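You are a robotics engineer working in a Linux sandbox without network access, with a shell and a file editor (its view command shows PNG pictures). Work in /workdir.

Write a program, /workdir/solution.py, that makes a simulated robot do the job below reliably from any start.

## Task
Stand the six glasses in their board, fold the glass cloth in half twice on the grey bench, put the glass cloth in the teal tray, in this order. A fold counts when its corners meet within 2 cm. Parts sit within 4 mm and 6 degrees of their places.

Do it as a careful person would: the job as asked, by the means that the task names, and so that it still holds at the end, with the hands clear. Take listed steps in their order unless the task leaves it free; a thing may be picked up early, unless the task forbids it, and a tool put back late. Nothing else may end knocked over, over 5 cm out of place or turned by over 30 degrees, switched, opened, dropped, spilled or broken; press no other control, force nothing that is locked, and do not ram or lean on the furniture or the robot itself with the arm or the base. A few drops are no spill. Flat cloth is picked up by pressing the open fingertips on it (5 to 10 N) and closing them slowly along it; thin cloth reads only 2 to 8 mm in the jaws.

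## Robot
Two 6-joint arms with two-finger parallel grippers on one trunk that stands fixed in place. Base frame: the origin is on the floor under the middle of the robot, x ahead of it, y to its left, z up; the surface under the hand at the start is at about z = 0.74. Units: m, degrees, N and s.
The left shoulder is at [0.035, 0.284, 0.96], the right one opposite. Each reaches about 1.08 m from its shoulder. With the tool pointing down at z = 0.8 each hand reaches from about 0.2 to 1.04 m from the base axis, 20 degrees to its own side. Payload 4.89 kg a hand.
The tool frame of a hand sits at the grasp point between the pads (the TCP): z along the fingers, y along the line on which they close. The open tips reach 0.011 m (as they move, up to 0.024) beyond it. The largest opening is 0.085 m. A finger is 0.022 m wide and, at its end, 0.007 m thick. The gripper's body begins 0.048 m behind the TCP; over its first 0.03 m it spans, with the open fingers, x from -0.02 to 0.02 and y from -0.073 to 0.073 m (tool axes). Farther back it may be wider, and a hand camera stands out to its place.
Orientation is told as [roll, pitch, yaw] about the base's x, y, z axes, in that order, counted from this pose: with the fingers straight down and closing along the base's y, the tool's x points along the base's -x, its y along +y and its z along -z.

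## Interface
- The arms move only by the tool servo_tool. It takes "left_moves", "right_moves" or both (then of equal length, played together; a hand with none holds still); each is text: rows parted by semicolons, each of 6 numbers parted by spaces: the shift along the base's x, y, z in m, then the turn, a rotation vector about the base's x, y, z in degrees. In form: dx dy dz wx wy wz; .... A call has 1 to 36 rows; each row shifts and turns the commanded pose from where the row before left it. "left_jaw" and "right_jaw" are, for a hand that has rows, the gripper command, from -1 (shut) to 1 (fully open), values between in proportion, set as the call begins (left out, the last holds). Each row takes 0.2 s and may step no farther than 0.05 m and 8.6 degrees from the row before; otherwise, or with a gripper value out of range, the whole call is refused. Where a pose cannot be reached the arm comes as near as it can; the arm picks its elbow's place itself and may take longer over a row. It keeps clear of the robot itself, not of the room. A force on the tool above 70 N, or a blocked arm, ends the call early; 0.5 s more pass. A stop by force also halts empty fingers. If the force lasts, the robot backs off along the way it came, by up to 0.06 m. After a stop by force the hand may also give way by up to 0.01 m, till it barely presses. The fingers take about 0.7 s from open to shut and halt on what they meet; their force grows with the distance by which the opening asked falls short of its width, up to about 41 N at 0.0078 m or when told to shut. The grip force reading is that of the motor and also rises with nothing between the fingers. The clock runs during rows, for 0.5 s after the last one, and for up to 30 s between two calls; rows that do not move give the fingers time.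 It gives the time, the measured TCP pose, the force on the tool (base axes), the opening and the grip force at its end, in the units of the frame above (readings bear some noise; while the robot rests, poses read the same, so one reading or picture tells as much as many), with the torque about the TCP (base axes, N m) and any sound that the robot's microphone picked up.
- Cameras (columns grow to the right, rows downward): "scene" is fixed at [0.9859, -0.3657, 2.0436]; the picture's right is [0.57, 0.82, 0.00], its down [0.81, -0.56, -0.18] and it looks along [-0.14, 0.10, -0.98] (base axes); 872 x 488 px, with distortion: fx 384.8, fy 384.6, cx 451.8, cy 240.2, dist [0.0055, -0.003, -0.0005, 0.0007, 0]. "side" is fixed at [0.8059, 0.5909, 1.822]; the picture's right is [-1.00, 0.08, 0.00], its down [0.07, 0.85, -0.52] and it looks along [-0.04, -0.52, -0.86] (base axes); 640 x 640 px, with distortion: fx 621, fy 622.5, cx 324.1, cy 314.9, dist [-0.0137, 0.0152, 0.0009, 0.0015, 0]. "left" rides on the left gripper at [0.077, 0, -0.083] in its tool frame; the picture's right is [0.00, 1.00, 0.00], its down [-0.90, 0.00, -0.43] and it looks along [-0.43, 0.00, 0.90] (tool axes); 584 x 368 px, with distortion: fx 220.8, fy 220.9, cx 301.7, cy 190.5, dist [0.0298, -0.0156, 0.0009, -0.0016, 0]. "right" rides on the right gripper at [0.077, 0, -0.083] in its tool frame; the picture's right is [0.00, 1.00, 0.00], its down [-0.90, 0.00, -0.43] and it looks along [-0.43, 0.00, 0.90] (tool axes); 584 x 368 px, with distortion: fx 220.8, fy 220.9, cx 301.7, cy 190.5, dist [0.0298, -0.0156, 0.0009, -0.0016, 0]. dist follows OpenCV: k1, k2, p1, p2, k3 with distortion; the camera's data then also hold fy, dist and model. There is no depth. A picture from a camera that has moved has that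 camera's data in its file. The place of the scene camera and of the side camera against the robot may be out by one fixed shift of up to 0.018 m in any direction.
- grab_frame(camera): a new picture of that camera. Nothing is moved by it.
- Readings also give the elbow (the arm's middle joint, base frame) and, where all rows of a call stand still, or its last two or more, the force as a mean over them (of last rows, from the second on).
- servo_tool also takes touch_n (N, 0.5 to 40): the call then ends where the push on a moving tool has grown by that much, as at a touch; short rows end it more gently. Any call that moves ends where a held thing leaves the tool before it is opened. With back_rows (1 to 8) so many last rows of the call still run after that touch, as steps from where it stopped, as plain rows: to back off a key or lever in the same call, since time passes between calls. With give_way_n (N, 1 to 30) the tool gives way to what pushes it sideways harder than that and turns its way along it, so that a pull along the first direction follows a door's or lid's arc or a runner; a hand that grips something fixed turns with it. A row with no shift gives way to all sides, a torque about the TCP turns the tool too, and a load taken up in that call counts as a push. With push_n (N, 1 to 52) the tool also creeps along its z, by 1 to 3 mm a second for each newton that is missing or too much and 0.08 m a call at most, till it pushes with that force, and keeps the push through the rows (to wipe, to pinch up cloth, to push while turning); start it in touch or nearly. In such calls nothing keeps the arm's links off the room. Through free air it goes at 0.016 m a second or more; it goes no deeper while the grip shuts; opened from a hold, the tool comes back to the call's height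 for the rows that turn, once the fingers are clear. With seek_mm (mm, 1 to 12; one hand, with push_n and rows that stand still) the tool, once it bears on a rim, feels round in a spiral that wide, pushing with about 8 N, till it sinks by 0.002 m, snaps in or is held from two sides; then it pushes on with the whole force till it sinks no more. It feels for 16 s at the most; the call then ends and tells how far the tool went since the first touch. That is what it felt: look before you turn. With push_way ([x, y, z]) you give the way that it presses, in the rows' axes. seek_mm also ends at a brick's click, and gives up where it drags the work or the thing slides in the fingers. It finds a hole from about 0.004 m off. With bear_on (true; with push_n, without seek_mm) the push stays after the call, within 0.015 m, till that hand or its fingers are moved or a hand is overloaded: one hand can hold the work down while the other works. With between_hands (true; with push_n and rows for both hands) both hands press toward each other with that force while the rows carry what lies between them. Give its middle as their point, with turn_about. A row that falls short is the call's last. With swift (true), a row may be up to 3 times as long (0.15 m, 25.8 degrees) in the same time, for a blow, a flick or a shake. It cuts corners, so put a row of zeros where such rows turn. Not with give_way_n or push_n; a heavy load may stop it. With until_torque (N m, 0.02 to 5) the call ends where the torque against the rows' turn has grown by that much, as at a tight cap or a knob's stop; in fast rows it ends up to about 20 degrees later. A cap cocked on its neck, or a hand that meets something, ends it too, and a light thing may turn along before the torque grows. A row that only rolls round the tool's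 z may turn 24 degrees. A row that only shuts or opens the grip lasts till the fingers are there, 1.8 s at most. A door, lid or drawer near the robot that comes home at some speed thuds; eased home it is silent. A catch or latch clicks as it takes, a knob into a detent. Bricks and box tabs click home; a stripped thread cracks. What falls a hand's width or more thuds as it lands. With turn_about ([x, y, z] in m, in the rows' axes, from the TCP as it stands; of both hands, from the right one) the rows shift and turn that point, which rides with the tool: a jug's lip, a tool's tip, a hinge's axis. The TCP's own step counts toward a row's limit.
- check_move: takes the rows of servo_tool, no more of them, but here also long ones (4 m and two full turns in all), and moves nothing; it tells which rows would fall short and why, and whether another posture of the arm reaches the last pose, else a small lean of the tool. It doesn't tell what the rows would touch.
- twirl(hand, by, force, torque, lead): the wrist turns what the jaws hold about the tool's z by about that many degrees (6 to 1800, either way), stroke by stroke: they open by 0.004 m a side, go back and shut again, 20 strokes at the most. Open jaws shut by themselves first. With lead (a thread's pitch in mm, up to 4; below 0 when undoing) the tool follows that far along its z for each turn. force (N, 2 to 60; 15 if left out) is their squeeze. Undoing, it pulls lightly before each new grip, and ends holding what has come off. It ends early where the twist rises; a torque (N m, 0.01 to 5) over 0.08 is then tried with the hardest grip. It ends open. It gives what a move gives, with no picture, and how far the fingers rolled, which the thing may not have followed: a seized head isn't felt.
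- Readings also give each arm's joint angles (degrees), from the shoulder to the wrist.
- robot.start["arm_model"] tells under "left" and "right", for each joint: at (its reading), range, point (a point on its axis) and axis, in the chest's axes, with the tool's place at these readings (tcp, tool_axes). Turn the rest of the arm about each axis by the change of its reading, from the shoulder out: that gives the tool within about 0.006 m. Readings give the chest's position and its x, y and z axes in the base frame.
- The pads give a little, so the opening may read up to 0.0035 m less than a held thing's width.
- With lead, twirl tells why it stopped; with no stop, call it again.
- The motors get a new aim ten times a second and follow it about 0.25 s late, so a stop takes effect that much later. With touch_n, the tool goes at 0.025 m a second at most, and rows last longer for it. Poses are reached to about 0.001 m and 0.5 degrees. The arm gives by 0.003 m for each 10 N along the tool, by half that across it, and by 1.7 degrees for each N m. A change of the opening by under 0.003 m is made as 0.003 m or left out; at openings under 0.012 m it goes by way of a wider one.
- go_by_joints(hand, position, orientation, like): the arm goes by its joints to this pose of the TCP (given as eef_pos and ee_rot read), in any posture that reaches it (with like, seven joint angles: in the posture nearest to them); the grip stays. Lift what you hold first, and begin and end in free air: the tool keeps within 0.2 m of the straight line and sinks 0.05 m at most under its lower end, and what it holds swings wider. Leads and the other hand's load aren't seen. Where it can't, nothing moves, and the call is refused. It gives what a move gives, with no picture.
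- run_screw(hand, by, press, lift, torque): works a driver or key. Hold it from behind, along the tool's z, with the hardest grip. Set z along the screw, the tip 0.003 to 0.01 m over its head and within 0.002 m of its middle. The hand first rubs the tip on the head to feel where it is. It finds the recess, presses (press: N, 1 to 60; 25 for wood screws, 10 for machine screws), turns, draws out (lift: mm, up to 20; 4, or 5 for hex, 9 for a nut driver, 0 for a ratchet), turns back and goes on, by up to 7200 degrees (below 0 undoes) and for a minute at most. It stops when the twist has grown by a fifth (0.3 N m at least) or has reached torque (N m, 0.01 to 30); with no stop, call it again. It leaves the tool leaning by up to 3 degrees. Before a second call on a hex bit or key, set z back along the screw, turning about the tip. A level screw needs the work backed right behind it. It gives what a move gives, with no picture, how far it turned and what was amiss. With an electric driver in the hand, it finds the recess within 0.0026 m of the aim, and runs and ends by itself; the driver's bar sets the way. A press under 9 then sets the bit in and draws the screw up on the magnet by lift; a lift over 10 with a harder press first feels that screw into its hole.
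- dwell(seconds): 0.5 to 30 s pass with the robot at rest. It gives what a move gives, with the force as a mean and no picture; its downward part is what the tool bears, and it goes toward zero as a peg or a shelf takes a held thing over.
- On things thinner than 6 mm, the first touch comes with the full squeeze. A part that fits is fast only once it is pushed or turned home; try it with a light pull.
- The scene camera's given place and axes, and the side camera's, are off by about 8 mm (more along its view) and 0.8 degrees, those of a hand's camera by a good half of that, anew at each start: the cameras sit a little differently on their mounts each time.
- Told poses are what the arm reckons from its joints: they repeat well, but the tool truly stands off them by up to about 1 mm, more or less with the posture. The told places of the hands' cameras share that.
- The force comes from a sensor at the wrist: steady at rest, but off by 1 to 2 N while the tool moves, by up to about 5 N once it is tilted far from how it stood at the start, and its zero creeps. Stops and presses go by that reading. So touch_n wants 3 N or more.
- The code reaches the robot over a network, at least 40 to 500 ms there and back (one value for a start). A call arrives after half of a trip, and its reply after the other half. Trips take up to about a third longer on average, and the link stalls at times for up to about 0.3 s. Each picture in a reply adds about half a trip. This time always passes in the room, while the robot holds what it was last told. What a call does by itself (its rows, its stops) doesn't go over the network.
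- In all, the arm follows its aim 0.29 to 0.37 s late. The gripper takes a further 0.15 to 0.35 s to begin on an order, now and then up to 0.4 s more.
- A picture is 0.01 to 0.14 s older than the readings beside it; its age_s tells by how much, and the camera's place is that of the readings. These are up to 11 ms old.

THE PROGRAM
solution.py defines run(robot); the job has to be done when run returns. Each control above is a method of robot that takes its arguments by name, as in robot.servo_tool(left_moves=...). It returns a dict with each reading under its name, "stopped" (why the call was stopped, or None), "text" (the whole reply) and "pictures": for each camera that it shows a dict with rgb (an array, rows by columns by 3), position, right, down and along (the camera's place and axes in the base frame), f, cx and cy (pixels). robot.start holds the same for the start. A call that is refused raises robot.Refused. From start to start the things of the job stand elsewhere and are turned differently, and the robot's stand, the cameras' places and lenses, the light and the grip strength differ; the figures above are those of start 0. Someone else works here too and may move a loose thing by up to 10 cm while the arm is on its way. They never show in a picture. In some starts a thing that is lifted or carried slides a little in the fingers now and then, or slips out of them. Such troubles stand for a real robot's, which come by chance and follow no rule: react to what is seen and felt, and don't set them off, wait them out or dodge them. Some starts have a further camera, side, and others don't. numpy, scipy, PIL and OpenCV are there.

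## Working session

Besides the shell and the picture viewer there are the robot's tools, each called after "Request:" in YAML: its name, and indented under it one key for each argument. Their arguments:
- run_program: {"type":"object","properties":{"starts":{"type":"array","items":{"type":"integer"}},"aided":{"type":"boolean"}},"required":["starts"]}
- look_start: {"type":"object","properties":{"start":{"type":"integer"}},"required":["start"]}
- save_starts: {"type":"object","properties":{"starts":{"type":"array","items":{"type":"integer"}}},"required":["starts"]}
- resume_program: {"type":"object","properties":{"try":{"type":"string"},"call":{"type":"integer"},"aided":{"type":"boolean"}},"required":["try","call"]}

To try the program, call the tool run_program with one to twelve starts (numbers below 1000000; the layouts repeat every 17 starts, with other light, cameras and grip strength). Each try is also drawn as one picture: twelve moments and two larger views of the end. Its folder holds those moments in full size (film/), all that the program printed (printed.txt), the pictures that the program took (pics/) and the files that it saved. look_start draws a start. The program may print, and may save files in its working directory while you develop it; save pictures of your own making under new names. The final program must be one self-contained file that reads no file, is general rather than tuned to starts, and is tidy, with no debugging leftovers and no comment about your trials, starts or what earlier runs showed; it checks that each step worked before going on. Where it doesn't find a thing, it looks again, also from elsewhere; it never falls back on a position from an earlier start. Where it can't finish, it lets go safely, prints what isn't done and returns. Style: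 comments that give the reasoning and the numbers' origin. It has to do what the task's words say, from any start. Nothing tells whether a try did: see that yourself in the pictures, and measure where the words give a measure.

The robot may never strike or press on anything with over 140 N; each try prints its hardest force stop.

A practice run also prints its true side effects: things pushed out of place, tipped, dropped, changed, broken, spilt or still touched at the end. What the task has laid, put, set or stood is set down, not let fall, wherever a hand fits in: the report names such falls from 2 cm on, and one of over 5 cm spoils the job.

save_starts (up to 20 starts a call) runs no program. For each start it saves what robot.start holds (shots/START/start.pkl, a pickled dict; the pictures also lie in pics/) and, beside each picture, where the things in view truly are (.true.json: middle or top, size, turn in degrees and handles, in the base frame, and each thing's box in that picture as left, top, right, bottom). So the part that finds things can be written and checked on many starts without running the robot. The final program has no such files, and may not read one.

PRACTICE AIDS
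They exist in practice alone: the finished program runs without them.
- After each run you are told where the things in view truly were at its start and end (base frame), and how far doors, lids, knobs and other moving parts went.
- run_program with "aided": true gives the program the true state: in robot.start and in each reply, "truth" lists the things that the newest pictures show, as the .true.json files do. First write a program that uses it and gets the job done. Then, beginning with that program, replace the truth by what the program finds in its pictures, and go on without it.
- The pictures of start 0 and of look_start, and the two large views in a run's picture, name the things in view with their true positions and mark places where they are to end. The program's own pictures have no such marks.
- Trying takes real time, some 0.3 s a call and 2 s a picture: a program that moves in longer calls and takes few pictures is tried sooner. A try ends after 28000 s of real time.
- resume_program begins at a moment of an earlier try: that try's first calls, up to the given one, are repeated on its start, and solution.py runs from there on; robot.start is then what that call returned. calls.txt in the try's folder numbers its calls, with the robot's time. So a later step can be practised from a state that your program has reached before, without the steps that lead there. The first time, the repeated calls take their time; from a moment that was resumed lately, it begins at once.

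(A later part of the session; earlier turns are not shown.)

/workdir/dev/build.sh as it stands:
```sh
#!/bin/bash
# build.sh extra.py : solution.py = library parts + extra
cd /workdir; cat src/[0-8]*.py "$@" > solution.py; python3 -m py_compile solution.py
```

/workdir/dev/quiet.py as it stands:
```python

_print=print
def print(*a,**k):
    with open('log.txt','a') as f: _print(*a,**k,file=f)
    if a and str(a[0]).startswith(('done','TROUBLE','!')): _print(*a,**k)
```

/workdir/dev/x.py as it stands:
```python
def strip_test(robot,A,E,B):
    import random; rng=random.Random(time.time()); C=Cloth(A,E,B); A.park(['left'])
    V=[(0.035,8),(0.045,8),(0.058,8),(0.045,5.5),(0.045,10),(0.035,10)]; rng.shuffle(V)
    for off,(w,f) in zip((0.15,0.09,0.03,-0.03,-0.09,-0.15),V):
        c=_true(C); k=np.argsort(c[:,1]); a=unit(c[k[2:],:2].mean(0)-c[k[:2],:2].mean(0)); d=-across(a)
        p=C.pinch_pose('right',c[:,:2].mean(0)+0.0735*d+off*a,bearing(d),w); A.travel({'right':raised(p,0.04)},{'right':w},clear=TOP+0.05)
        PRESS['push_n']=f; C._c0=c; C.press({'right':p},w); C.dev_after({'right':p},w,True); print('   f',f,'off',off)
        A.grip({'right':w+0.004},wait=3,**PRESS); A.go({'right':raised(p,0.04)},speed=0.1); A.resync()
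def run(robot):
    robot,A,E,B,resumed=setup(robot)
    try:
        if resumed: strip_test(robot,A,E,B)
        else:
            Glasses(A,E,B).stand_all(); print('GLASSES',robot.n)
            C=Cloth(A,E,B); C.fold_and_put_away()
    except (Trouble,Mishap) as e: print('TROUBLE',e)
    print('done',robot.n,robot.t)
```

View /workdir/pics/a.png

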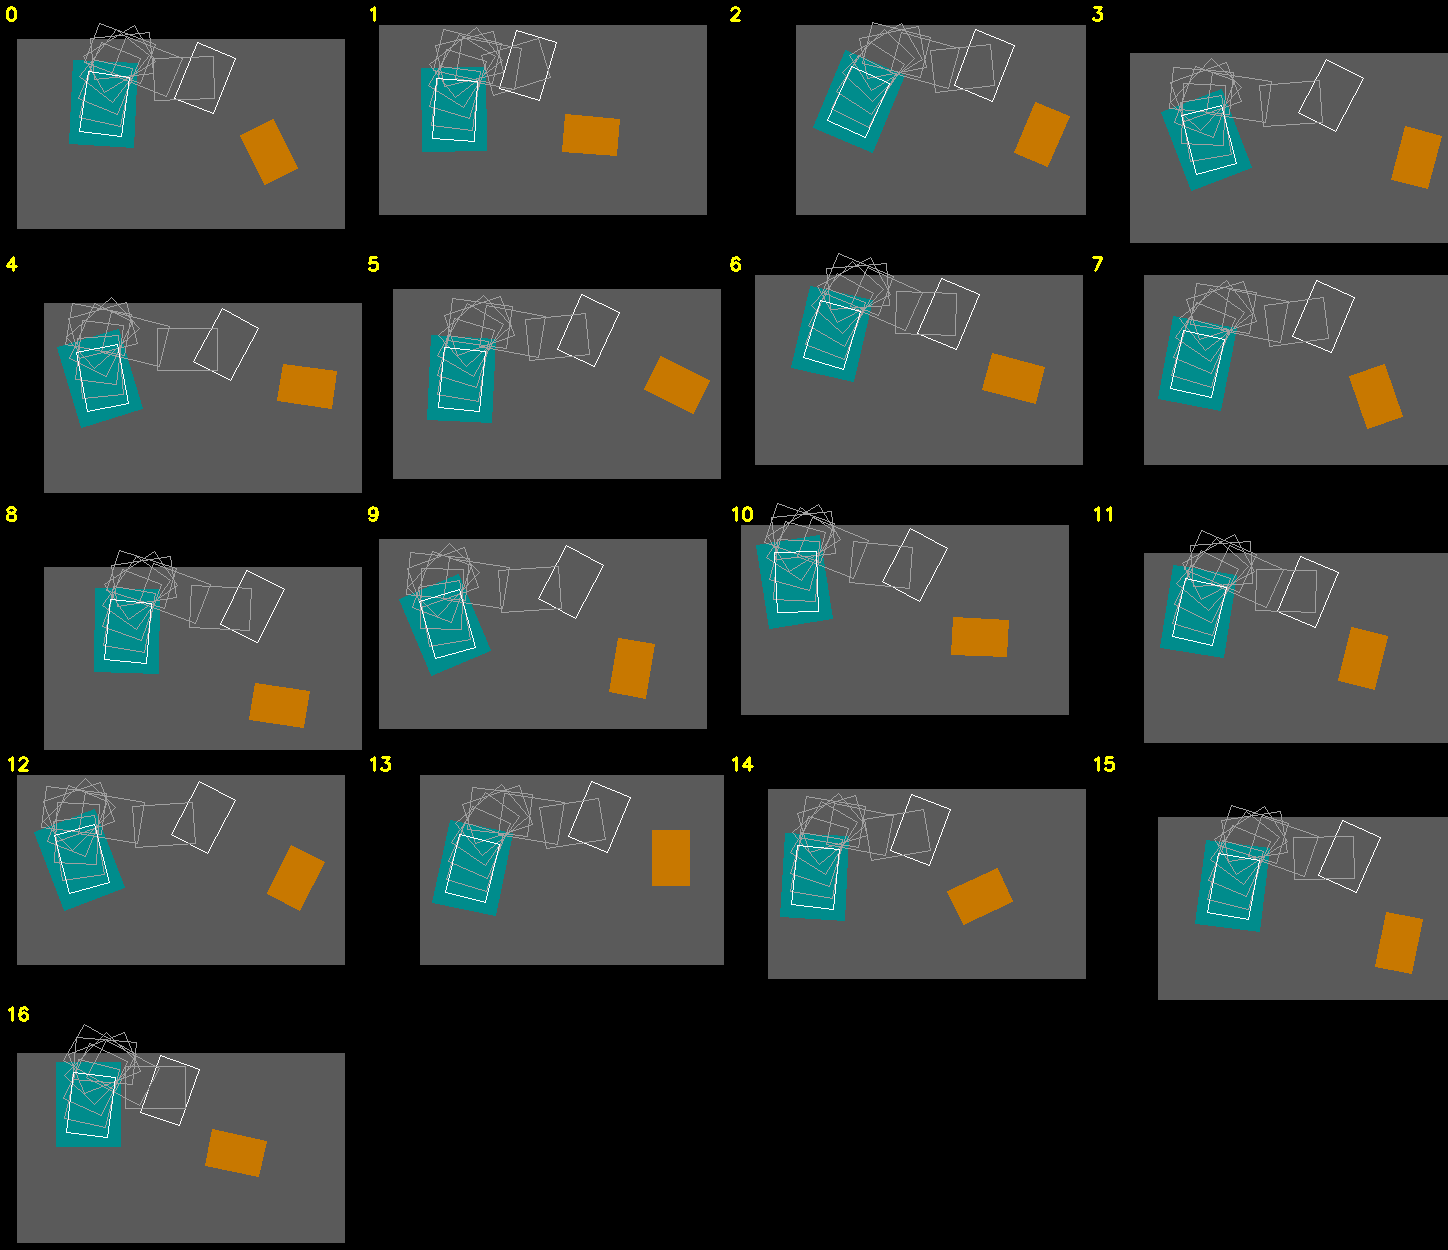

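```bash
cd /workdir; ls; ls src dev; wc -l src/*.py; cat dev/b.sh
```

```text
__pycache__
dev
log.txt
looks.jsonl
old
pics
runs
shots
solution.py
src
start0
dev:
aid.py
b.sh
base0.py
build.sh
cdev.py
cl.py
cl.sh
dist.py
e1.py
ed.py
lay.py
lib.py
mkstate.py
mock.py
mock2.py
mont.py
mt.py
ps.py
qg.py
quiet.py
show.py
state.py
t1.py
t2.py
t_cl.py
t_lay.py
t_room.py
t_tray.py
v1.py
v2.py
x.py
x_clear.py
x_f2.py
x_glass.py

src:
10_core.py
20_cam.py
30_bench.py
40_glasses.py
50_sheet.py
60_cloth.py
  289 src/10_core.py
  248 src/20_cam.py
  206 src/30_bench.py
  408 src/40_glasses.py
  149 src/50_sheet.py
  531 src/60_cloth.py
 1831 total
#!/bin/bash
cd /workdir; bash dev/build.sh dev/quiet.py dev/aid.py dev/state.py dev/cdev.py ${1:-dev/x.py}
```

```bash
cd /workdir; cat src/10_core.py
```

```text
import itertools
import math

import cv2
import numpy as np
from scipy import ndimage
from scipy.optimize import least_squares
from scipy.spatial.transform import Rotation

HANDS = ("left", "right")
SIDE = {"left": 1.0, "right": -1.0}
OTHER = {"left": "right", "right": "left"}

# From the robot's description.
TOP = 0.74                                  # the bench top
OPEN = 0.085                                # the largest opening
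TOOL_DOWN = np.diag([-1.0, 1.0, -1.0])      # the tool's axes with the fingers straight down
CAMERA = np.array([0.077, 0.0, -0.083])     # a hand's camera in the tool's axes

# The things of the job, as measured.
BENCH = (0.68, 1.18)
BOARD = (0.196, 0.132, 0.02)
HOLE_PITCH, HOLE_DEPTH = 0.064, 0.014
GLASS_HEIGHT, RIM_RADIUS, FOOT_RADIUS = 0.06, 0.02275, 0.017
TRAY = (0.30, 0.23, 0.025)
TRAY_FLOOR = TOP + 0.004
LONG, SHORT = 0.432, 0.294                  # the cloth's sides
CHECK = 0.049                               # the pitch of its red lines; one lies on each middle line


class Trouble(Exception):
    """A step that cannot be done; the text says why."""


class Mishap(Exception):
    """A step that went wrong and can be tried anew."""


# ---------------------------------------------------------------- geometry

def norm(v):
    return float(np.linalg.norm(v))


def unit(v):
    v = np.asarray(v, float)
    return v / max(norm(v), 1e-9)


def heading(degrees):
    return np.array([math.cos(math.radians(degrees)), math.sin(math.radians(degrees))])


def bearing(v):
    return math.degrees(math.atan2(v[1], v[0]))


def across(v):
    return np.array([-v[1], v[0]])


def wrap(degrees, period=360.0):
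    return (degrees + period / 2) % period - period / 2


def nearest_turn(degrees, near, period=360.0):
    return near + wrap(degrees - near, period)


def at(xy, z):
    """Points of the plane (one or many) lifted to height z."""
    xy = np.asarray(xy, float)[..., :2]
    return np.concatenate([xy, np.broadcast_to(np.asarray(z, float), xy.shape[:-1])[..., None]], -1)


def rectangle(place, size):
    """Corners, counter-clockwise, of a rectangle at (x, y, bearing of its first side)."""
    signs = np.array([(1, 1), (-1, 1), (-1, -1), (1, -1)]) * np.array(size[:2]) / 2
    along = heading(place[2])
    return np.asarray(place[:2]) + signs[:, :1] * along + signs[:, 1:] * across(along)


# A hand's pose is six numbers: the TCP, the lean (the way in which the fingers swing out of the
# vertical, as long as its angle in degrees) and the yaw. The yaw is not wrapped, so it tells which way
# round to turn. The jaws close across heading(yaw), and the camera sits on the side of -heading(yaw).

def pose(xy, z, yaw=0.0, lean=(0.0, 0.0)):
    return np.array([xy[0], xy[1], z, lean[0], lean[1], yaw], float)


def swing(lean):
    """The rotation that swings a downward axis out by a lean."""
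    return Rotation.from_rotvec([lean[1], -lean[0], 0.0], degrees=True)


def turn_of(p):
    return swing(p[3:5]) * Rotation.from_euler("z", p[5], degrees=True)


def axes(p):
    """The tool's axes (columns) at a pose."""
    return turn_of(p).as_matrix() @ TOOL_DOWN


def shifted(p, xy=(0.0, 0.0), up=0.0):
    return p + np.array([xy[0], xy[1], up, 0, 0, 0])


def raised(p, up):
    return shifted(p, up=up)


def turned(p, about, degrees):
    """A pose turned about the vertical through a point."""
    turn = Rotation.from_euler("z", degrees, degrees=True).as_matrix()[:2, :2]
    return pose(about + turn @ (p[:2] - about), p[2], p[5] + degrees, turn @ p[3:5])


def pitch_of(p):
    """How far the fingers swing away from the camera's side."""
    return float(p[3:5] @ heading(p[5]))


def placed(point, in_tool, yaw, lean):
    """The pose that brings a point of the tool to a point of the room."""
    p = pose(point, point[2], yaw, lean)
    p[:3] -= axes(p) @ np.asarray(in_tool, float)
    return p


def tip_reach(opening):
    """How far the fingertips stand beyond the TCP: they swing forward as they close (measured by touch)."""
    return float(np.interp(opening, [0, 0.02, 0.043, 0.066, OPEN], [0.024, 0.0236, 0.0217, 0.017, 0.011]))


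def finger_boxes(opening):
    """Both fingers as boxes (ranges of x, y, z) in the tool's axes; the links are judged from pictures."""
    half, end = opening / 2, tip_reach(opening)
    finger = [((-0.011, 0.011), (half - 0.001, half + 0.008), (end - 0.015, end)),
              ((-0.012, 0.012), (half - 0.001, half + 0.013), (end - 0.038, end - 0.015)),
              ((-0.016, 0.016), (half - 0.001, half + 0.024), (end - 0.055, end - 0.038)),
              ((-0.020, 0.020), (half - 0.003, half + 0.034), (end - 0.075, end - 0.055))]
    return finger + [(x, (-y[1], -y[0]), z) for x, y, z in finger]


# ---------------------------------------------------------------- the arms

class Linkage:
    """Reach of one arm in the posture that it starts in, from the link lengths in arm_model."""

    def __init__(self, hand, start):
        model = start["arm_model"][hand]
        points = np.array(model["point"]) + start["chest position"]
        self.side = SIDE[hand]
        self.base = points[0]
        lift_axis = np.array(model["axis"][1])
        upper = points[3] - points[1]
        self.span = norm(upper - lift_axis * (upper @ lift_axis)) + norm(points[4] - points[3])
        self.offset = abs((points[5] - self.base) @ lift_axis)
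        to_tcp = np.array(model["tcp"]) + start["chest position"] - points[5]
        self.tool = abs(to_tcp @ np.array(model["axis"][6]))
        self.knuckle = math.sqrt(to_tcp @ to_tcp - self.tool ** 2)

    def outward(self, xy):
        return unit(np.asarray(xy)[:2] - self.base[:2])

    def reaches(self, p, spare=0.01):
        """True if the elbow stays a little bent, the last joint within 170 of its 175 degrees, and the
        wrist (0.06 m thick from its middle) above the glasses."""
        z = axes(p)[:, 2]
        wrist = p[:3] - self.tool * z
        out = (wrist - self.base)[:2]
        turn = bearing(out) + self.side * math.degrees(math.asin(min(1.0, self.offset / norm(out))))
        normal = at(across(heading(turn)), 0.0)
        joint = wrist - self.knuckle * unit(np.cross(z, normal)) + self.side * self.offset * normal
        return norm(joint - self.base) <= self.span - spare and abs(p[5] - turn) <= 170.0 and joint[2] >= TOP + 0.13

    def eased(self, point, in_tool, yaw, lean=(0.0, 0.0), most=50):
        """Like placed, with the fingers swung outward as far as it takes to reach; None if that fails."""
        for degrees in range(0, most + 1, 2):
            p = placed(point, in_tool, yaw, np.asarray(lean) + degrees * self.outward(point))
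            if self.reaches(p, 0.015):
                return p
        return None


class Arms:
    """Moves both hands along way points and keeps the newest readings."""

    def __init__(self, robot):
        self.robot = robot
        self.reading = robot.start
        self.linkage = {h: Linkage(h, robot.start) for h in HANDS}
        self.aim = {h: np.zeros(6) for h in HANDS}
        self.resync()

    def measured(self, hand):
        turn = Rotation.from_euler("xyz", self.reading[hand + "_ee_rot"], degrees=True)
        down = turn.apply([0.0, 0.0, -1.0])
        lean = unit(down[:2]) * math.degrees(math.atan2(norm(down[:2]), -down[2]))
        yaw = bearing((swing(lean).inv() * turn).apply([1.0, 0.0, 0.0]))
        place = self.reading[hand + "_eef_pos"]
        return pose(place, place[2], nearest_turn(yaw, self.aim[hand][5]), lean)

    def width(self, hand):
        return self.reading[hand + "_grip_width"]

    def force(self, hand):
        return np.array(self.reading.get(hand + "_mean force", self.reading[hand + "_contact_force"]))

    def resync(self, hands=HANDS):
        """Takes the resting pose in free air as the commanded one, so that errors do not add up."""
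        for h in hands:
            self.aim[h] = self.measured(h)

    def go(self, ways, speed=0.23, opening=None, wait=0, ramp=1, **options):
        """Moves the hands through their way points together; returns why it was stopped, or None.

        ways maps a hand to one pose or a list of poses (lists of equal length). speed is in m/s,
        opening (m, by hand) is set as the move begins, wait adds so many rows at rest, and the speed
        builds up and dies down over ramp rows, which keeps what is carried from swinging.
        """
        tracks = {h: np.vstack([self.aim[h], np.reshape(w, (-1, 6))]) for h, w in ways.items()}
        # A row lasts 0.2 s and may hold 0.05 m and 8.6 degrees; 7 leaves room for turns about two axes.
        legs = np.max([np.maximum(np.linalg.norm(np.diff(t[:, :3], axis=0), axis=1) / (0.2 * speed),
                                  np.linalg.norm(np.diff(t[:, 3:], axis=0), axis=1) / 7.0)
                       for t in tracks.values()], axis=0)
        knots = np.concatenate([[0.0], np.cumsum(legs + 1e-9)])
        pace = np.ones(0)
        while pace.sum() < knots[-1] - 1e-6:
            row = np.arange(1, len(pace) + 2)
            pace = np.minimum(1.0, np.minimum(row, row[::-1]) / (ramp + 1))
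        marks = np.concatenate([[0.0], np.cumsum(pace) / max(pace.sum(), 1e-9) * knots[-1],
                                [knots[-1]] * (wait if len(pace) else max(wait, 1))])
        poses = {h: np.stack([np.interp(marks, knots, t[:, k]) for k in range(6)], 1) for h, t in tracks.items()}
        jaws = {h + "_jaw": float(np.clip(2 * w / OPEN - 1, -1, 1)) for h, w in (opening or {}).items()}
        for first in range(0, len(marks) - 1, 36):
            part = {h: p[first:first + 37] for h, p in poses.items()}
            rows = {h + "_moves": self.rows(p) for h, p in part.items()}
            self.reading = self.robot.servo_tool(**rows, **jaws, **options)
            stopped = self.reading["stopped"] or ("out of reach" in self.reading["text"] and "an arm fell short") or None
            for h, p in part.items():
                self.aim[h] = p[-1].copy()
                if stopped or "push_n" in options:
                    # The robot has put the commanded pose where the tool got to, less the arm's give
                    # of 0.3 mm for each newton.
                    self.aim[h][:3] = self.measured(h)[:3]
                    self.aim[h][2] -= 0.0003 * max(0.0, self.force(h)[2])
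                    if stopped and np.ptp(p[:, 3:], axis=0).max() > 0.1:
                        self.aim[h][5] = self.yaw_after_stop(h, p)
                        self.aim[h][3:] = self.measured(h)[3:]
            if stopped:
                return stopped
            jaws = {}
        return None

    def yaw_after_stop(self, hand, poses):
        """The yaw of the row that a stopped hand got to, which tells the whole turns in its reading."""
        now = self.measured(hand)
        return min(poses[:, 5], key=lambda yaw: abs(wrap(yaw - now[5])))

    @staticmethod
    def rows(poses):
        steps = [np.r_[b[:3] - a[:3], (turn_of(b) * turn_of(a).inv()).as_rotvec(degrees=True)]
                 for a, b in zip(poses, poses[1:])]
        return ";".join(" ".join("%.6f" % v for v in step) for step in steps)

    def grip(self, opening, wait=4, **options):
        """Sets the opening of the hands named, at rest."""
        return self.go({h: self.aim[h] for h in opening}, opening=opening, wait=wait, **options)

    def travel(self, goals, opening=None, clear=TOP + 0.12):
        """Takes empty hands to poses: first up to the height that clears everything, last down."""
        if not goals:
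            return

        def lifted(hand, p):
            higher = self.linkage[hand].eased(at(p, clear), (0, 0, 0), p[5], p[3:5]) if p[2] < clear else None
            return p if higher is None else higher

        ways = {h: [lifted(h, self.aim[h]), lifted(h, p), p] for h, p in goals.items()}
        stopped = self.go(ways, opening=opening, wait=1)
        self.resync(goals)
        if stopped:
            raise Mishap("an arm was stopped on its way: " + stopped)

    def park(self, hands=HANDS):
        """Draws the hands back to their own sides, short of the bench and out of the other's way."""
        self.travel({h: pose((0.40, 0.42 * SIDE[h]), TOP + 0.30) for h in hands})
```

```bash
cd /workdir; cat src/60_cloth.py
```

```text
# ---------------------------------------------------------------- the cloth

# Openings for a pinch: the strip's has to draw in two layers.
PINCH, STRIP_PINCH = 0.035, 0.045
# What shut fingers read: up to 0.7 mm on nothing, up to 1.8 mm on a mere hem, which slips under the cloth's
# weight, 2 to 3.6 mm on a ridge of one layer and 4 mm or more on a ridge of two.
EMPTY, ONE_LAYER, TWO_LAYERS = 0.0008, 0.00185, 0.00385
PRESS = dict(push_n=8, push_way=[0, 0, -1])     # the task asks for 5 to 10 N
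FINGERTIPS = (0.0, 0.0, tip_reach(0.0))
HALF_SPAN = 0.048       # from the strip's middle to each hand; that leaves 25 mm to its sides
DIAGONAL = math.hypot(LONG, SHORT)
LAYER = 0.0023          # the thickness of a layer, as they lie on each other
# How far the outline of a fold may exceed its size for the corners to be surely, or likely, within 2 cm.
SURE, LIKELY = 0.009, 0.013
LOW = 0.008             # the fingertips' height for laying cloth down


class Cloth:
    """Spreads the cloth, folds it twice and lays it in the tray.

    Cloth that is lowered onto the bench tucks its end under, and its layers slide on each other. So it is
    hung before the bench's near edge and drawn on over that edge, which leaves it flat and its layers even.
    Each step begins with a look and is chosen by the shape that lies there, so a mishap only costs steps.
    """

    def __init__(self, arms, eyes, bench):
        self.arms, self.eyes, self.bench = arms, eyes, bench
        self.holding = []
        self.laid_at = None
        self.folds = self.redraws = self.beginnings = 0

    # ------------------------------------------------------------ the steps

    def fold_and_put_away(self):
        """Works till the cloth, folded twice on the bench, lies in the tray."""
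        self.bench.check_tray()
        steps = []
        for _ in range(40):
            try:
                sheet = self.find()
                step = self.next_step(sheet)
                if step is None:
                    return
                # A step that has not helped three times running will not; hanging the cloth up changes its state.
                steps.append(step)
                if steps[-4:] == [step] * 4:
                    steps[-1], self.folds = self.fold_on_diagonal, 0
                steps[-1](sheet)
            except Mishap as mishap:
                print("!mishap", str(mishap)[:60])  # DEV
                self.set_down()
        raise Trouble("the cloth could not be folded")

    def next_step(self, sheet):
        """The step that suits the cloth as it lies; None if nothing is left to do."""
        in_tray = self.bench.in_tray(sheet.outline)
        if self.folds:
            miss = sheet.misfit(LONG / self.folds, SHORT / 2)
            if self.folds == 2: self.dev_close()  # DEV
            # A strip can be put right from far off. In a packet that far off a layer has buckled, and stays so.
            if SURE < miss < (0.05 if self.folds == 1 else 0.018) and self.redraws < 2 and not in_tray:
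                return self.redraw
            # Beginning anew takes long, so what is likely to do is kept, and in the end whatever there is.
            if miss > (LIKELY if self.beginnings < 4 else 0.05):
                self.folds = 0
        if self.folds == 2:
            return self.lay_in_tray if in_tray < 0.97 else None
        if self.folds == 1:
            return self.fold_across
        if sheet.middle_line():
            return self.fold_along
        return self.spread if sheet.long_edge() else self.fold_on_diagonal

    def fold_on_diagonal(self, sheet):
        """Hangs the cloth by a corner; its lowest point is then the opposite one. Lays it down by these two,
        which leaves a long edge of its upper flap free, and spreads it by that.

        What looks like a corner of a heap is often a fold. The lowest point is a corner all the same, so if
        the cloth hangs too short it is put down and taken by that point.
        """
        tips = [tip for _, tip in sheet.corners()]
        for _ in range(4):
            backward = self.take_first(sheet, tips)
            tail, tip, length = self.draw_tail(sheet, backward)
            # Hung by a corner, 0.22 m up, the cloth trails 0.36 to 0.38 m behind the hand.
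            if length > 0.345:
                break
            self.drop_tail(tip)
            sheet = self.find()
            tips = [corner for _, corner in sorted(sheet.corners(), key=lambda c: c[0] + 1000 * norm(c[1] - tip))]
        else:
            raise Mishap("no corner of the cloth was found")
        spot, inward = tail.hold_at(tip)
        self.pinch({"left": (spot, nearest_turn(bearing(inward), -60.0))}, tail)
        # Across the weave the cloth gives by a few hundredths; the holds are 3 cm inside the corners.
        span = self.hang_taut({"left": -90.0, "right": wrap(90 + backward)}, DIAGONAL - 0.065, DIAGONAL + 0.01)
        self.draw_on(span, 0.21, 0.05, 0.1)
        sheet = self.find()
        if edge := sheet.top_flap():
            self.spread(sheet, edge)

    def take_first(self, sheet, tips):
        """Pinches the first tip that the right hand can, or else anywhere; gives the hand's yaw against the cloth."""
        inner = sheet.grid.xy[sheet.inside > 0.02][::200]
        for spot, inward in itertools.chain(map(sheet.hold_at, tips), ((spot, heading(0)) for spot in inner)):
            yaw = wrap(bearing(inward), 180.0)
            if self.pinch_pose("right", spot, yaw) is not None:
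                print("  corner", spot, "%.0f" % yaw)  # DEV
                self.arms.park(["left"])
                self.pinch({"right": (spot, yaw)}, sheet)
                return yaw - bearing(inward)
        raise Mishap("the cloth cannot be reached")

    def draw_tail(self, sheet, backward):
        """Hangs the cloth from the right hand and trails it over the bench; gives it, its tip and how far that is."""
        arms, edge = self.arms, self.bench.edge
        # Drawn aslant toward the tray, the tail keeps off the glasses and the arms keep off each other.
        end = np.array([edge + 0.41, rectangle(self.bench.tray, TRAY)[:, 1].max() + 0.01])
        start = np.array([edge - 0.05, end[1] + 0.27])
        yaw = wrap(bearing(start - end) + backward)
        above = [self.tips("right", xy, DIAGONAL + 0.01, yaw) for xy in (sheet.middle, start)]
        self.carry({"right": [raised(arms.aim["right"], 0.08), *above, self.tips("right", start, 0.22, yaw)]}, 0.2)
        self.carry({"right": self.tips("right", end, 0.22, yaw)}, 0.16)
        self.dev("tail")  # DEV
        expected = end + 0.3 * unit(start - end)
        tail = Sheet(self.bench, [self.eyes.look_at("left", at(expected, TOP), 0.35, 0.0)], expected)
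        tip = tail.outline[np.argmax(np.linalg.norm(tail.outline - end, axis=1))]
        print("  tail", tip, "%.0f length %.3f" % (tail.angle_at(tip, 0.05), norm(tip - end)))  # DEV
        return tail, tip, norm(tip - end)

    def drop_tail(self, tip):
        """Puts the held end down where there is room, as far from the tip as it can without dragging that."""
        arms, grid = self.arms, self.bench.grid
        held = self.fingertips("right")[:2]
        score = np.minimum(self.room(), 0.06) - 0.3 * np.linalg.norm(grid.xy - held, axis=2)
        spot = grid.peak(score * (np.linalg.norm(grid.xy - tip, axis=2) < norm(held - tip) + 0.06) + 1.0 * (self.room() > 0.04))
        arms.park(["left"])
        self.carry({"right": [self.tips("right", spot, height, arms.aim["right"][5]) for height in (0.12, 0.02)]}, 0.18)
        self.let_go(0.0)
        self.laid_at = (spot + tip) / 2, (abs(spot - tip)[0] + 0.08, 0.3)

    def spread(self, sheet, edge=None):
        """Hangs the cloth by the corners of a long edge and lays it down open."""
        self.pinch(self.facing([sheet.hold_at(tip, 0.022)[0] for tip in edge or sheet.long_edge()]), sheet)
        span = self.hang_taut({"left": -90.0, "right": 90.0}, LONG - 0.09, LONG)
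        self.draw_on(span, 0.25, 0.05, LONG / 2)

    def fold_along(self, sheet):
        """Lifts the open cloth by its long middle line, so that its halves hang together, and lays it down."""
        self.dev("line", line=sheet.middle_line())  # DEV
        self.pinch(self.facing(sheet.middle_line()), sheet, off_line=np.zeros(2))
        self.folds, self.redraws, self.beginnings = 1, 0, self.beginnings + 1
        self.lay_folded()

    def fold_across(self, sheet):
        """Does the same with the strip's middle line; held at one point only, its halves would splay."""
        middle, yaw = sheet.centre(), bearing(sheet.deep)
        self.dev("centre", centre=sheet.centre())  # DEV
        # One hand stands behind the other; they lean apart so that the left forearm passes the right wrist.
        spots = {"left": (middle + HALF_SPAN * sheet.deep, yaw - 180, (8, 4, 0)),
                 "right": (middle - HALF_SPAN * sheet.deep, yaw, (16, 20, 24))}
        # The half that comes to lie below goes the longer way round the bend under the fingers: it gets 6 mm more.
        self.pinch(spots, sheet, STRIP_PINCH, TWO_LAYERS, 0.003 * sheet.along)
        self.folds, self.redraws = 2, 0
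        self.lay_folded()

    def redraw(self, sheet):
        """Hangs a fold that lies askew by its crease once more, which lets the layers fall even."""
        self.redraws += 1
        half = sheet.length / 2 - 0.035 if self.folds == 1 else HALF_SPAN
        forward = self.take_crease(sheet, {h: SIDE[h] * half for h in HANDS}, 8.0 * (self.folds == 2))
        self.lay_folded(-0.25 * LONG / (3 - self.folds) * forward)

    def lay_folded(self, back=(0.0, 0.0)):
        """Lifts the crease that both hands hold, turns it square to the bench's edge and draws the cloth on.

        back is a shift on the way up, for a crease that is peeled off the bench toward the robot.
        """
        arms = self.arms
        held = {h: self.fingertips(h)[:2] + back for h in HANDS}
        middle, between = (held["left"] + held["right"]) / 2, held["left"] - held["right"]
        hang, half_width = (SHORT / 2, LONG / 2) if self.folds == 1 else (LONG / 2, SHORT / 4)

        def pose_at(hand, turn):
            yaw = arms.aim[hand][5] + turn
            xy = middle + SIDE[hand] * norm(between) / 2 * heading(bearing(between) + turn)
            return self.tips(hand, xy, hang + 0.02, yaw, pitch_of(arms.aim[hand]) * heading(yaw))

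        turns = np.linspace(0.0, wrap(90 - bearing(between)), 10)
        ways = {h: [pose_at(h, turn) for turn in turns] for h in HANDS}
        self.carry({h: way[0] for h, way in ways.items()}, 0.15)
        self.dev("hung")  # DEV
        if abs(turns[-1]) > 10:
            self.carry(ways, 0.1)
        # The fingers hold 2 cm of each half. The strip's holds are 3 cm inside its ends, with any pleat drawn out.
        if self.folds == 1:
            self.draw_on(max(norm(between) + 0.002, LONG - 0.07), hang - 0.02, 0.06, half_width, roll=30.0)
        else:
            # The packet needs room to be taken again and to swing round to the tray.
            self.draw_on(norm(between), hang - 0.02, 0.05, half_width, ahead=0.025, liked=self.bench.tray[1] + 0.46)

    def lay_in_tray(self, sheet):
        """Takes the packet by its crease and trails it over the tray's rim, which keeps the layers even."""
        self.bench.check_tray()
        forward = self.take_crease(sheet, {"right": 0.0})
        poses, way = self.way_to_tray(self.fingertips("right")[:2], forward)
        self.carry({"right": poses}, 0.12, 2)
        self.dev("laid")  # DEV
        self.let_go(0.012 * way)
        self.laid_at = self.bench.tray[:2], (LONG / 2, SHORT / 2)

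    def way_to_tray(self, start, forward):
        """The poses that trail the packet into the tray over its near end, and the way in which it enters."""
        tray = self.bench.tray
        way = heading(wrap(tray[2], 180.0))
        # The packet follows the hand like a trailer 0.1 m long, which cuts corners: so the hand swings out wide.
        marks = [start, tray[:2] - (TRAY[0] / 2 + 0.07) * way - 0.03 * across(way),
                 tray[:2] - 0.08 * way - 0.015 * across(way), tray[:2] + 0.088 * way]
        behind, poses = start - 0.1 * forward, []
        for point in np.vstack([np.linspace(a, b, 13)[1:] for a, b in zip(marks, marks[1:])]):
            lead = unit(point - behind)
            behind = point - 0.1 * lead
            height = min(0.07, 0.03 + norm(point - start), LOW + TRAY_FLOOR - TOP + 0.45 * norm(point - marks[-1]))
            yaw = nearest_turn(bearing(lead) + 90, (poses[-1] if poses else self.arms.aim["right"])[5])
            poses.append(self.tips("right", point, height, yaw))
        return poses, way

    # ------------------------------------------------------------ seeing

    def find(self):
        """Looks at the cloth from straight above where it was laid, or else wherever it is."""
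        arms, bench = self.arms, self.bench
        for farther in (0.0, 0.04, 0.06, 0.08, 0.14):
            if self.laid_at is None:
                patch = largest_patch(bench.cloth_map(bench.overview(HANDS), bench.grid, TOP + 0.01)[0] > 0.5)
                if patch.sum() * bench.grid.cell ** 2 < 0.004:
                    continue
                cells = bench.grid.xy[patch]
                self.laid_at = (cells.min(0) + cells.max(0)) / 2, np.ptp(cells, axis=0)
            (middle, size), self.laid_at = self.laid_at, None
            # Between the picture's top and the fingers a camera sees about as deep as it is high.
            distance, wide = max(0.28, size[0] + 0.08) + farther, size[1] > 0.3
            # Each hand looks at the end that it will take, so that the errors of its arm cancel.
            poses = {h: self.eyes.viewpoint(h, at(middle + [0.0, 0.16 * SIDE[h]], TOP), distance, 0.0) for h in HANDS}
            if wide and all(p is not None for p in poses.values()):
                arms.travel(poses, {h: OPEN for h in HANDS})
                views = [self.eyes.look(h) for h in HANDS]
            else:
                arms.park(["left"])
                views = [self.eyes.look_at("right", at(middle, TOP), distance, 0.0)]
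            try:
                sheet = Sheet(bench, views, middle, 0.003 if wide else 0.007)
            except Mishap:
                continue
            self.dev("found" if sheet.whole else "partly")  # DEV
            if sheet.whole:
                return sheet
            self.laid_at = (sheet.middle, np.ptp(sheet.outline, axis=0)) if farther != 0.06 else None
        raise Trouble("the cloth was not found on the bench")

    def check_unmoved(self, sheet, views):
        """A last look from just over the pinch: the cloth has to lie where the sheet has it."""
        likeness, seen = self.bench.cloth_map(views, sheet.grid, sheet.z)
        gone = np.sum(seen & (sheet.inside > 0.012) & (likeness < 0.3)) * sheet.grid.cell ** 2
        come = seen & (sheet.inside < -0.012) & (likeness > 0.7)  # DEV
        if gone > 0 or come.sum() > 200: print("  moved? gone %.1f come %.1f cm2" % (gone * 1e4, come.sum() * 0.0225))  # DEV
        if gone > 0.0008:
            raise Mishap("the cloth has moved")

    def room(self):
        """The distance from each cell of the bench to its edge, the board or the tray."""
        bench = self.bench
        return bench.grid.depth(bench.top() & ~bench.grid.fill(rectangle(bench.board, BOARD))
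                                & ~bench.grid.fill(rectangle(bench.tray, TRAY)))

    def lane(self, span, hang, margin, half_width, ahead=0.0, liked=-0.03):
        """Where the hands are to end, span apart, so that what trails lies a margin inside the bench's edge.

        half_width is that of the trailing end, ahead the room wanted beyond the hands, liked the best y. Where the
        board or the tray is in the way, one hand may go farther than the other, or the margin is given up.
        """
        bench, grid = self.bench, self.bench.grid
        # The fingers' links have to keep off the glasses, so the board counts as 12 mm larger.
        things = grid.fill(rectangle(bench.board, np.array(BOARD) + 0.024)) | grid.fill(rectangle(bench.tray, TRAY))
        on_the_way = np.minimum.accumulate(grid.depth(~things), axis=0)
        y, depth, slant = np.meshgrid(np.arange(-0.2, 0.25, 0.01), hang + margin + np.arange(-0.15, 0.04, 0.003),
                                      np.radians(np.arange(-15, 16, 5)), indexing="ij")
        middle, along = np.stack([bench.edge + depth, y], -1), np.stack([np.sin(slant), np.cos(slant)], -1)

        def room_at(marks):
            return grid.read(on_the_way, (middle + (ahead, 0.0))[..., None, :] + np.array(marks)[:, None] * along[..., None, :]).min(-1)

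        # The cloth's leading edge may come close to things; a held corner sticks out 3 cm, and can drag the tray along.
        room = np.minimum(room_at(np.linspace(-1, 1, 15) * max(span / 2, half_width)) - 0.003, room_at([-span / 2, span / 2]) - 0.04)
        inside = depth - hang - half_width * np.abs(np.sin(slant))
        score = (np.minimum(5 * room, 0.3 * np.minimum(room, 0.05)) - np.abs(inside - margin)
                 - 0.08 * np.abs(slant) - 0.05 * np.abs(y - liked))
        best = np.unravel_index(np.argmax(score), score.shape)
        print("  lane y %.3f inside %.3f room %.3f slant %.0f" % (y[best], inside[best], room[best], math.degrees(slant[best])))  # DEV
        return {h: middle[best] + SIDE[h] * span / 2 * along[best] for h in HANDS}

    def is_clear(self, p, opening):
        """True if the hand keeps off the glasses, and its fingertips on the bench or on the tray's floor."""
        bench, grid = self.bench, self.bench.grid
        tips = p[:3] + np.array([(0.0, side * (opening / 2 + 0.004), tip_reach(opening)) for side in (-1, 1)]) @ axes(p).T
        in_tray = grid.depth(grid.fill(rectangle(bench.tray, TRAY))) - 0.008
        glasses = at(holes_of(bench.board), SEAT + GLASS_HEIGHT)
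        return (max(grid.read(room, tips).min() for room in (self.room(), in_tray)) > 0.012
                and clearance(p, hand_points(opening), glasses) > 0.006)

    # ------------------------------------------------------------ handling

    def tips(self, hand, xy, height, yaw, lean=(0.0, 0.0)):
        """The pose with the shut fingertips so high over a point of the bench."""
        p = self.arms.linkage[hand].eased(at(xy, TOP + height), FINGERTIPS, yaw, lean)
        if p is None:
            raise Mishap("the %s hand does not reach %s" % (hand, np.round(xy, 2)))
        return p

    def pinch_pose(self, hand, spot, yaw, pitches=(0, -8, 8, -16, 16, -24, 24), opening=PINCH):
        """The pose just over a pinch, pitched if need be but with both fingertips level; or None."""
        linkage = self.arms.linkage[hand]
        for pitch in pitches:
            z = TOP + 0.004 + 0.011 * abs(math.sin(math.radians(pitch)))
            p = placed(at(spot, z), (0, 0, tip_reach(opening)), yaw, pitch * heading(yaw))
            if linkage.reaches(p) and linkage.reaches(raised(p, 0.08)) and self.is_clear(p, opening):
                return p
        return None

    def pinch(self, spots, sheet, opening=PINCH, least=ONE_LAYER, off_line=None):
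        """Presses the open fingertips on the cloth and shuts them, again if need be, till they read the least.

        spots maps a hand to a place and a yaw. With off_line, the pinch is set so far from the nearest red
        line, and has to draw in as much from one side as from the other.
        """
        arms, on_line = self.arms, off_line is not None
        poses = {h: self.pinch_pose(h, *spot, opening=opening) for h, spot in spots.items()}
        if any(p is None for p in poses.values()):
            raise Mishap("there is no room to pinch the cloth")
        arms.travel({h: raised(p, 0.04) for h, p in poses.items()}, {h: opening for h in poses})
        views = {h: self.eyes.look(h) for h in poses}
        self.check_unmoved(sheet, list(views.values()))
        widest = opening + 0.012
        for turn in range(5):
            for h, p in poses.items():
                if on_line:
                    shift = red_line(self.eyes.look(h) if turn else views[h], p, 0.0, 0.024)
                    poses[h] = shifted(p, shift * across(heading(p[5])) + off_line)
                    print("  %s aim %.1f" % (h, 1000 * shift), end="")  # DEV
                elif turn:
                    poses[h] = shifted(p, 0.005 * unit(sheet.near(p[:2], 0.06).mean(0) - p[:2]))
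            self.dev_before(poses)  # DEV
            self.press(poses, opening)
            self.dev_after(poses, opening, on_line)  # DEV
            self.holding += [h for h in poses if arms.width(h) > least
                             and not (on_line and turn < 2 and self.lopsided(h, off_line))]
            poses = {h: p for h, p in poses.items() if h not in self.holding}
            if not poses:
                return
            self.unpinch(poses, opening)
            # Along a line the other hand's hold has raised a ridge already, which a narrower pinch takes whole.
            opening = max(PINCH, opening - 0.003) if on_line and self.holding else min(opening + 0.006, widest)
        if self.holding:
            self.unpinch({h: arms.aim[h] for h in self.holding}, opening)
            self.holding = []
        raise Mishap("the pinch missed")

    def unpinch(self, poses, opening):
        """Opened while they press, the fingertips lay back what they had drawn in."""
        self.arms.grip({h: opening + 0.006 for h in poses}, wait=3, **PRESS)
        self.arms.go({h: raised(p, 0.04) for h, p in poses.items()}, speed=0.1, wait=1)

    def press(self, poses, opening):
        arms = self.arms
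        arms.go({h: raised(p, 0.008) for h, p in poses.items()}, speed=0.1, opening={h: opening for h in poses}, wait=1)
        arms.go(poses, ramp=0, touch_n=6)
        for _ in range(3):
            arms.go({h: arms.aim[h] for h in poses}, wait=4, **PRESS)
            if min(arms.force(h)[2] for h in poses) > 5.6:
                break
        arms.grip({h: 0.0 for h in poses}, wait=1, **PRESS)

    def lopsided(self, hand, off_line):
        """True if the red lines to both sides of a pinch show that it has drawn in more from one of them."""
        view, p = self.eyes.look(hand), self.arms.measured(hand)
        # A pinch draws in 18 mm from each side. Each line is seen to 2 mm.
        lines = [red_line(view, p, side * (CHECK - 0.018), 0.018) for side in (-1, 1)]
        print("  %s lines %.1f %.1f" % (hand, *(1000 * np.array(lines))), "%.1f" % (1000 * (sum(lines) + 2 * off_line @ across(heading(p[5])))))  # DEV
        return abs(sum(lines) + 2 * off_line @ across(heading(p[5]))) > 0.008

    def take_crease(self, sheet, marks, pitch=0.0):
        """Takes folded cloth by its far edge, at marks along that; gives the way in which that edge faces.

        One fingertip pins the layers, so that they cannot slide, while the other scoops the crease up against it.
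        """
        arms = self.arms
        forward = max((sheet.deep, sheet.along, -sheet.along), key=lambda way: way[0])
        middle, thickness = sheet.centre(), LAYER * 2 ** self.folds

        def pose_for(hand, opening):
            edge = sheet.sides(forward, marks[hand] + np.linspace(-0.01, 0.01, 5), middle)[1].mean()
            pin = middle + marks[hand] * across(forward) + (edge - 0.026) * forward
            yaw = bearing(forward) - 90 * SIDE[hand]
            # Rolled by a degree for each millimetre of cloth, the scooping finger skims the bench.
            lean = pitch * heading(yaw) - 900 * thickness * forward
            p = arms.linkage[hand].eased(at(pin, TOP + thickness - 0.001 + 0.00016 * pitch),
                                         (0.0, -SIDE[hand] * opening / 2, tip_reach(opening)), yaw, lean, 10)
            if p is None or not self.is_clear(p, opening):
                raise Mishap("there is no room to take the crease")
            return p

        steps = [(opening, {h: pose_for(h, opening) for h in marks}) for opening in (0.038, 0.026, 0.014, 0.0)]
        opening, poses = steps[0]
        arms.park([h for h in HANDS if h not in marks])
        arms.travel({h: raised(p, 0.04) for h, p in poses.items()}, {h: opening for h in marks})
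        self.check_unmoved(sheet, [self.eyes.look(h) for h in marks])
        arms.go({h: raised(p, 0.01) for h, p in poses.items()}, speed=0.1)
        arms.go(poses, ramp=0, touch_n=10)
        print("  pin", [round(arms.force(h)[2], 1) for h in marks])  # DEV
        for opening, poses in steps[1:]:
            arms.go(poses, opening={h: opening for h in marks}, ramp=0, wait=1 if opening else 4)
        self.holding = list(marks)
        print("  retaken", [(round(1000 * arms.width(h), 1), round(arms.force(h)[2], 1)) for h in marks])  # DEV
        self.dev("retaken", "right")  # DEV
        if not all(self.holds(h) for h in marks):
            self.let_go(0.0)
            raise Mishap("the crease was missed")
        return forward

    @staticmethod
    def facing(spots):
        """Two places with the yaws at which the jaws shut across the line between them, the cameras outward."""
        right, left = sorted(spots, key=lambda spot: spot[1])
        return {"left": (left, bearing(right - left)), "right": (right, bearing(left - right))}

    def holds(self, hand):
        return self.arms.width(hand) > EMPTY

    def carry(self, ways, speed, ramp=3):
        stopped = self.arms.go(ways, speed=speed, ramp=ramp, wait=2)
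        if stopped or not all(self.holds(h) for h in self.holding):
            raise Mishap(stopped or "the cloth slipped from the fingers")

    def fingertips(self, hand):
        p = self.arms.aim[hand]
        return p[:3] + axes(p) @ FINGERTIPS

    def hang_taut(self, yaws, least, most):
        """Lifts the cloth clear with both hands and parts them till it pulls; gives how far apart they are."""
        arms = self.arms
        span = min(norm(self.fingertips("left") - self.fingertips("right")), most - 0.04)

        def apart(span):
            return {h: self.tips(h, (self.bench.edge + 0.12, SIDE[h] * span / 2 - 0.02), 0.33, yaws[h]) for h in HANDS}

        def pull():
            return (arms.force("right")[1] - arms.force("left")[1]) / 2

        self.carry({h: [raised(arms.aim[h], 0.06), p] for h, p in apart(span - 0.015).items()}, 0.18)
        slack = pull()
        while span < most + 0.008:
            self.carry(apart(span), 0.1, 0)
            print("  span %.3f pull %.1f" % (span, pull() - slack))  # DEV
            if pull() - slack > 1.5:
                break
            span += 0.008
        self.dev("taut")  # DEV
        if not least < span < most:
            raise Mishap("the hands do not hold the corners that they should")
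        return span - 0.002 * (pull() - slack)

    def draw_on(self, span, hang, margin, half_width, roll=0.0, **limits):
        """Hangs what the hands hold before the bench, draws it on, and lets go.

        hang is how far it trails. Rolled forward, the fingers leave the ridge lying the way it was drawn.
        """
        arms, edge = self.arms, self.bench.edge
        ends = self.lane(span, hang, margin, half_width, **limits)
        yaws = {h: 90.0 * np.sign(arms.aim[h][5]) for h in HANDS}
        pitches = {h: pitch_of(arms.aim[h]) for h in HANDS}
        middle = (ends["left"] + ends["right"]) / 2

        def pose_at(hand, xy, height):
            # A leaning hand's lowest corner needs more room.
            lean = pitches[hand] * heading(yaws[hand]) - (roll, 0.0)
            return self.tips(hand, xy, height + 0.00016 * norm(lean), yaws[hand], lean)

        height = min(self.fingertips(h)[2] for h in yaws) - TOP
        for height in (height, 0.025):
            self.carry({h: pose_at(h, (edge - 0.045, middle[1] + SIDE[h] * span / 2), height) for h in yaws}, 0.15)
        last = {h: pose_at(h, ends[h], LOW) for h in yaws}
        self.carry(last, 0.12, 2)
        self.dev("drawn")  # DEV
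        self.let_go(np.array([0.01, 0.0]))
        self.laid_at = middle - (hang / 2 - 0.01, 0.0), (hang + 0.04, max(span, 2 * half_width))

    def let_go(self, forward):
        """Opens a little and withdraws; a step forward first tips the pinched ridge over the way it was drawn."""
        arms = self.arms
        hands, self.holding = self.holding, []
        arms.grip({h: 0.024 for h in hands}, wait=2)
        ways = {}
        for h in hands:
            p = shifted(arms.aim[h], forward + np.zeros(2), 0.004)
            clear = p[:3] + axes(p) @ FINGERTIPS - 0.05 * axes(p)[:, 2]
            ways[h] = [p, self.tips(h, clear, clear[2] - TOP, p[5], p[3:5]), self.tips(h, clear, 0.12, p[5], pitch_of(p) * heading(p[5]))]
        arms.go(ways, speed=0.1, wait=1)
        arms.resync(hands)

    def set_down(self):
        """After a mishap: piles what is still held on a free place, with the held corners laid out to the sides."""
        arms, edge = self.arms, self.bench.edge
        self.holding = [h for h in self.holding if self.holds(h)]
        self.laid_at = None
        if self.holding:
            for h in set(HANDS) - set(self.holding):
                arms.grip({h: PINCH})       # it may still hold a thin edge
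                arms.park([h])
            ends = self.lane(0.38, 0.1, 0.06, 0.2)
            middle = (ends["left"] + ends["right"]) / 2
            up, down = {}, {}
            for h in self.holding:
                yaw, over = 90.0 * np.sign(arms.aim[h][5]), middle + (0.0, 0.12 * SIDE[h] * (len(self.holding) == 2))
                up[h] = [self.tips(h, self.fingertips(h)[:2], 0.25, arms.aim[h][5], arms.aim[h][3:5]), self.tips(h, over, 0.5, yaw)]
                down[h] = [self.tips(h, over, 0.18, yaw), self.tips(h, ends[h], LOW, yaw)]
            arms.go(up, speed=0.18, ramp=3, wait=1)
            arms.resync(up)
            arms.go(down, speed=0.18, ramp=3)
            self.let_go(0.0)
```

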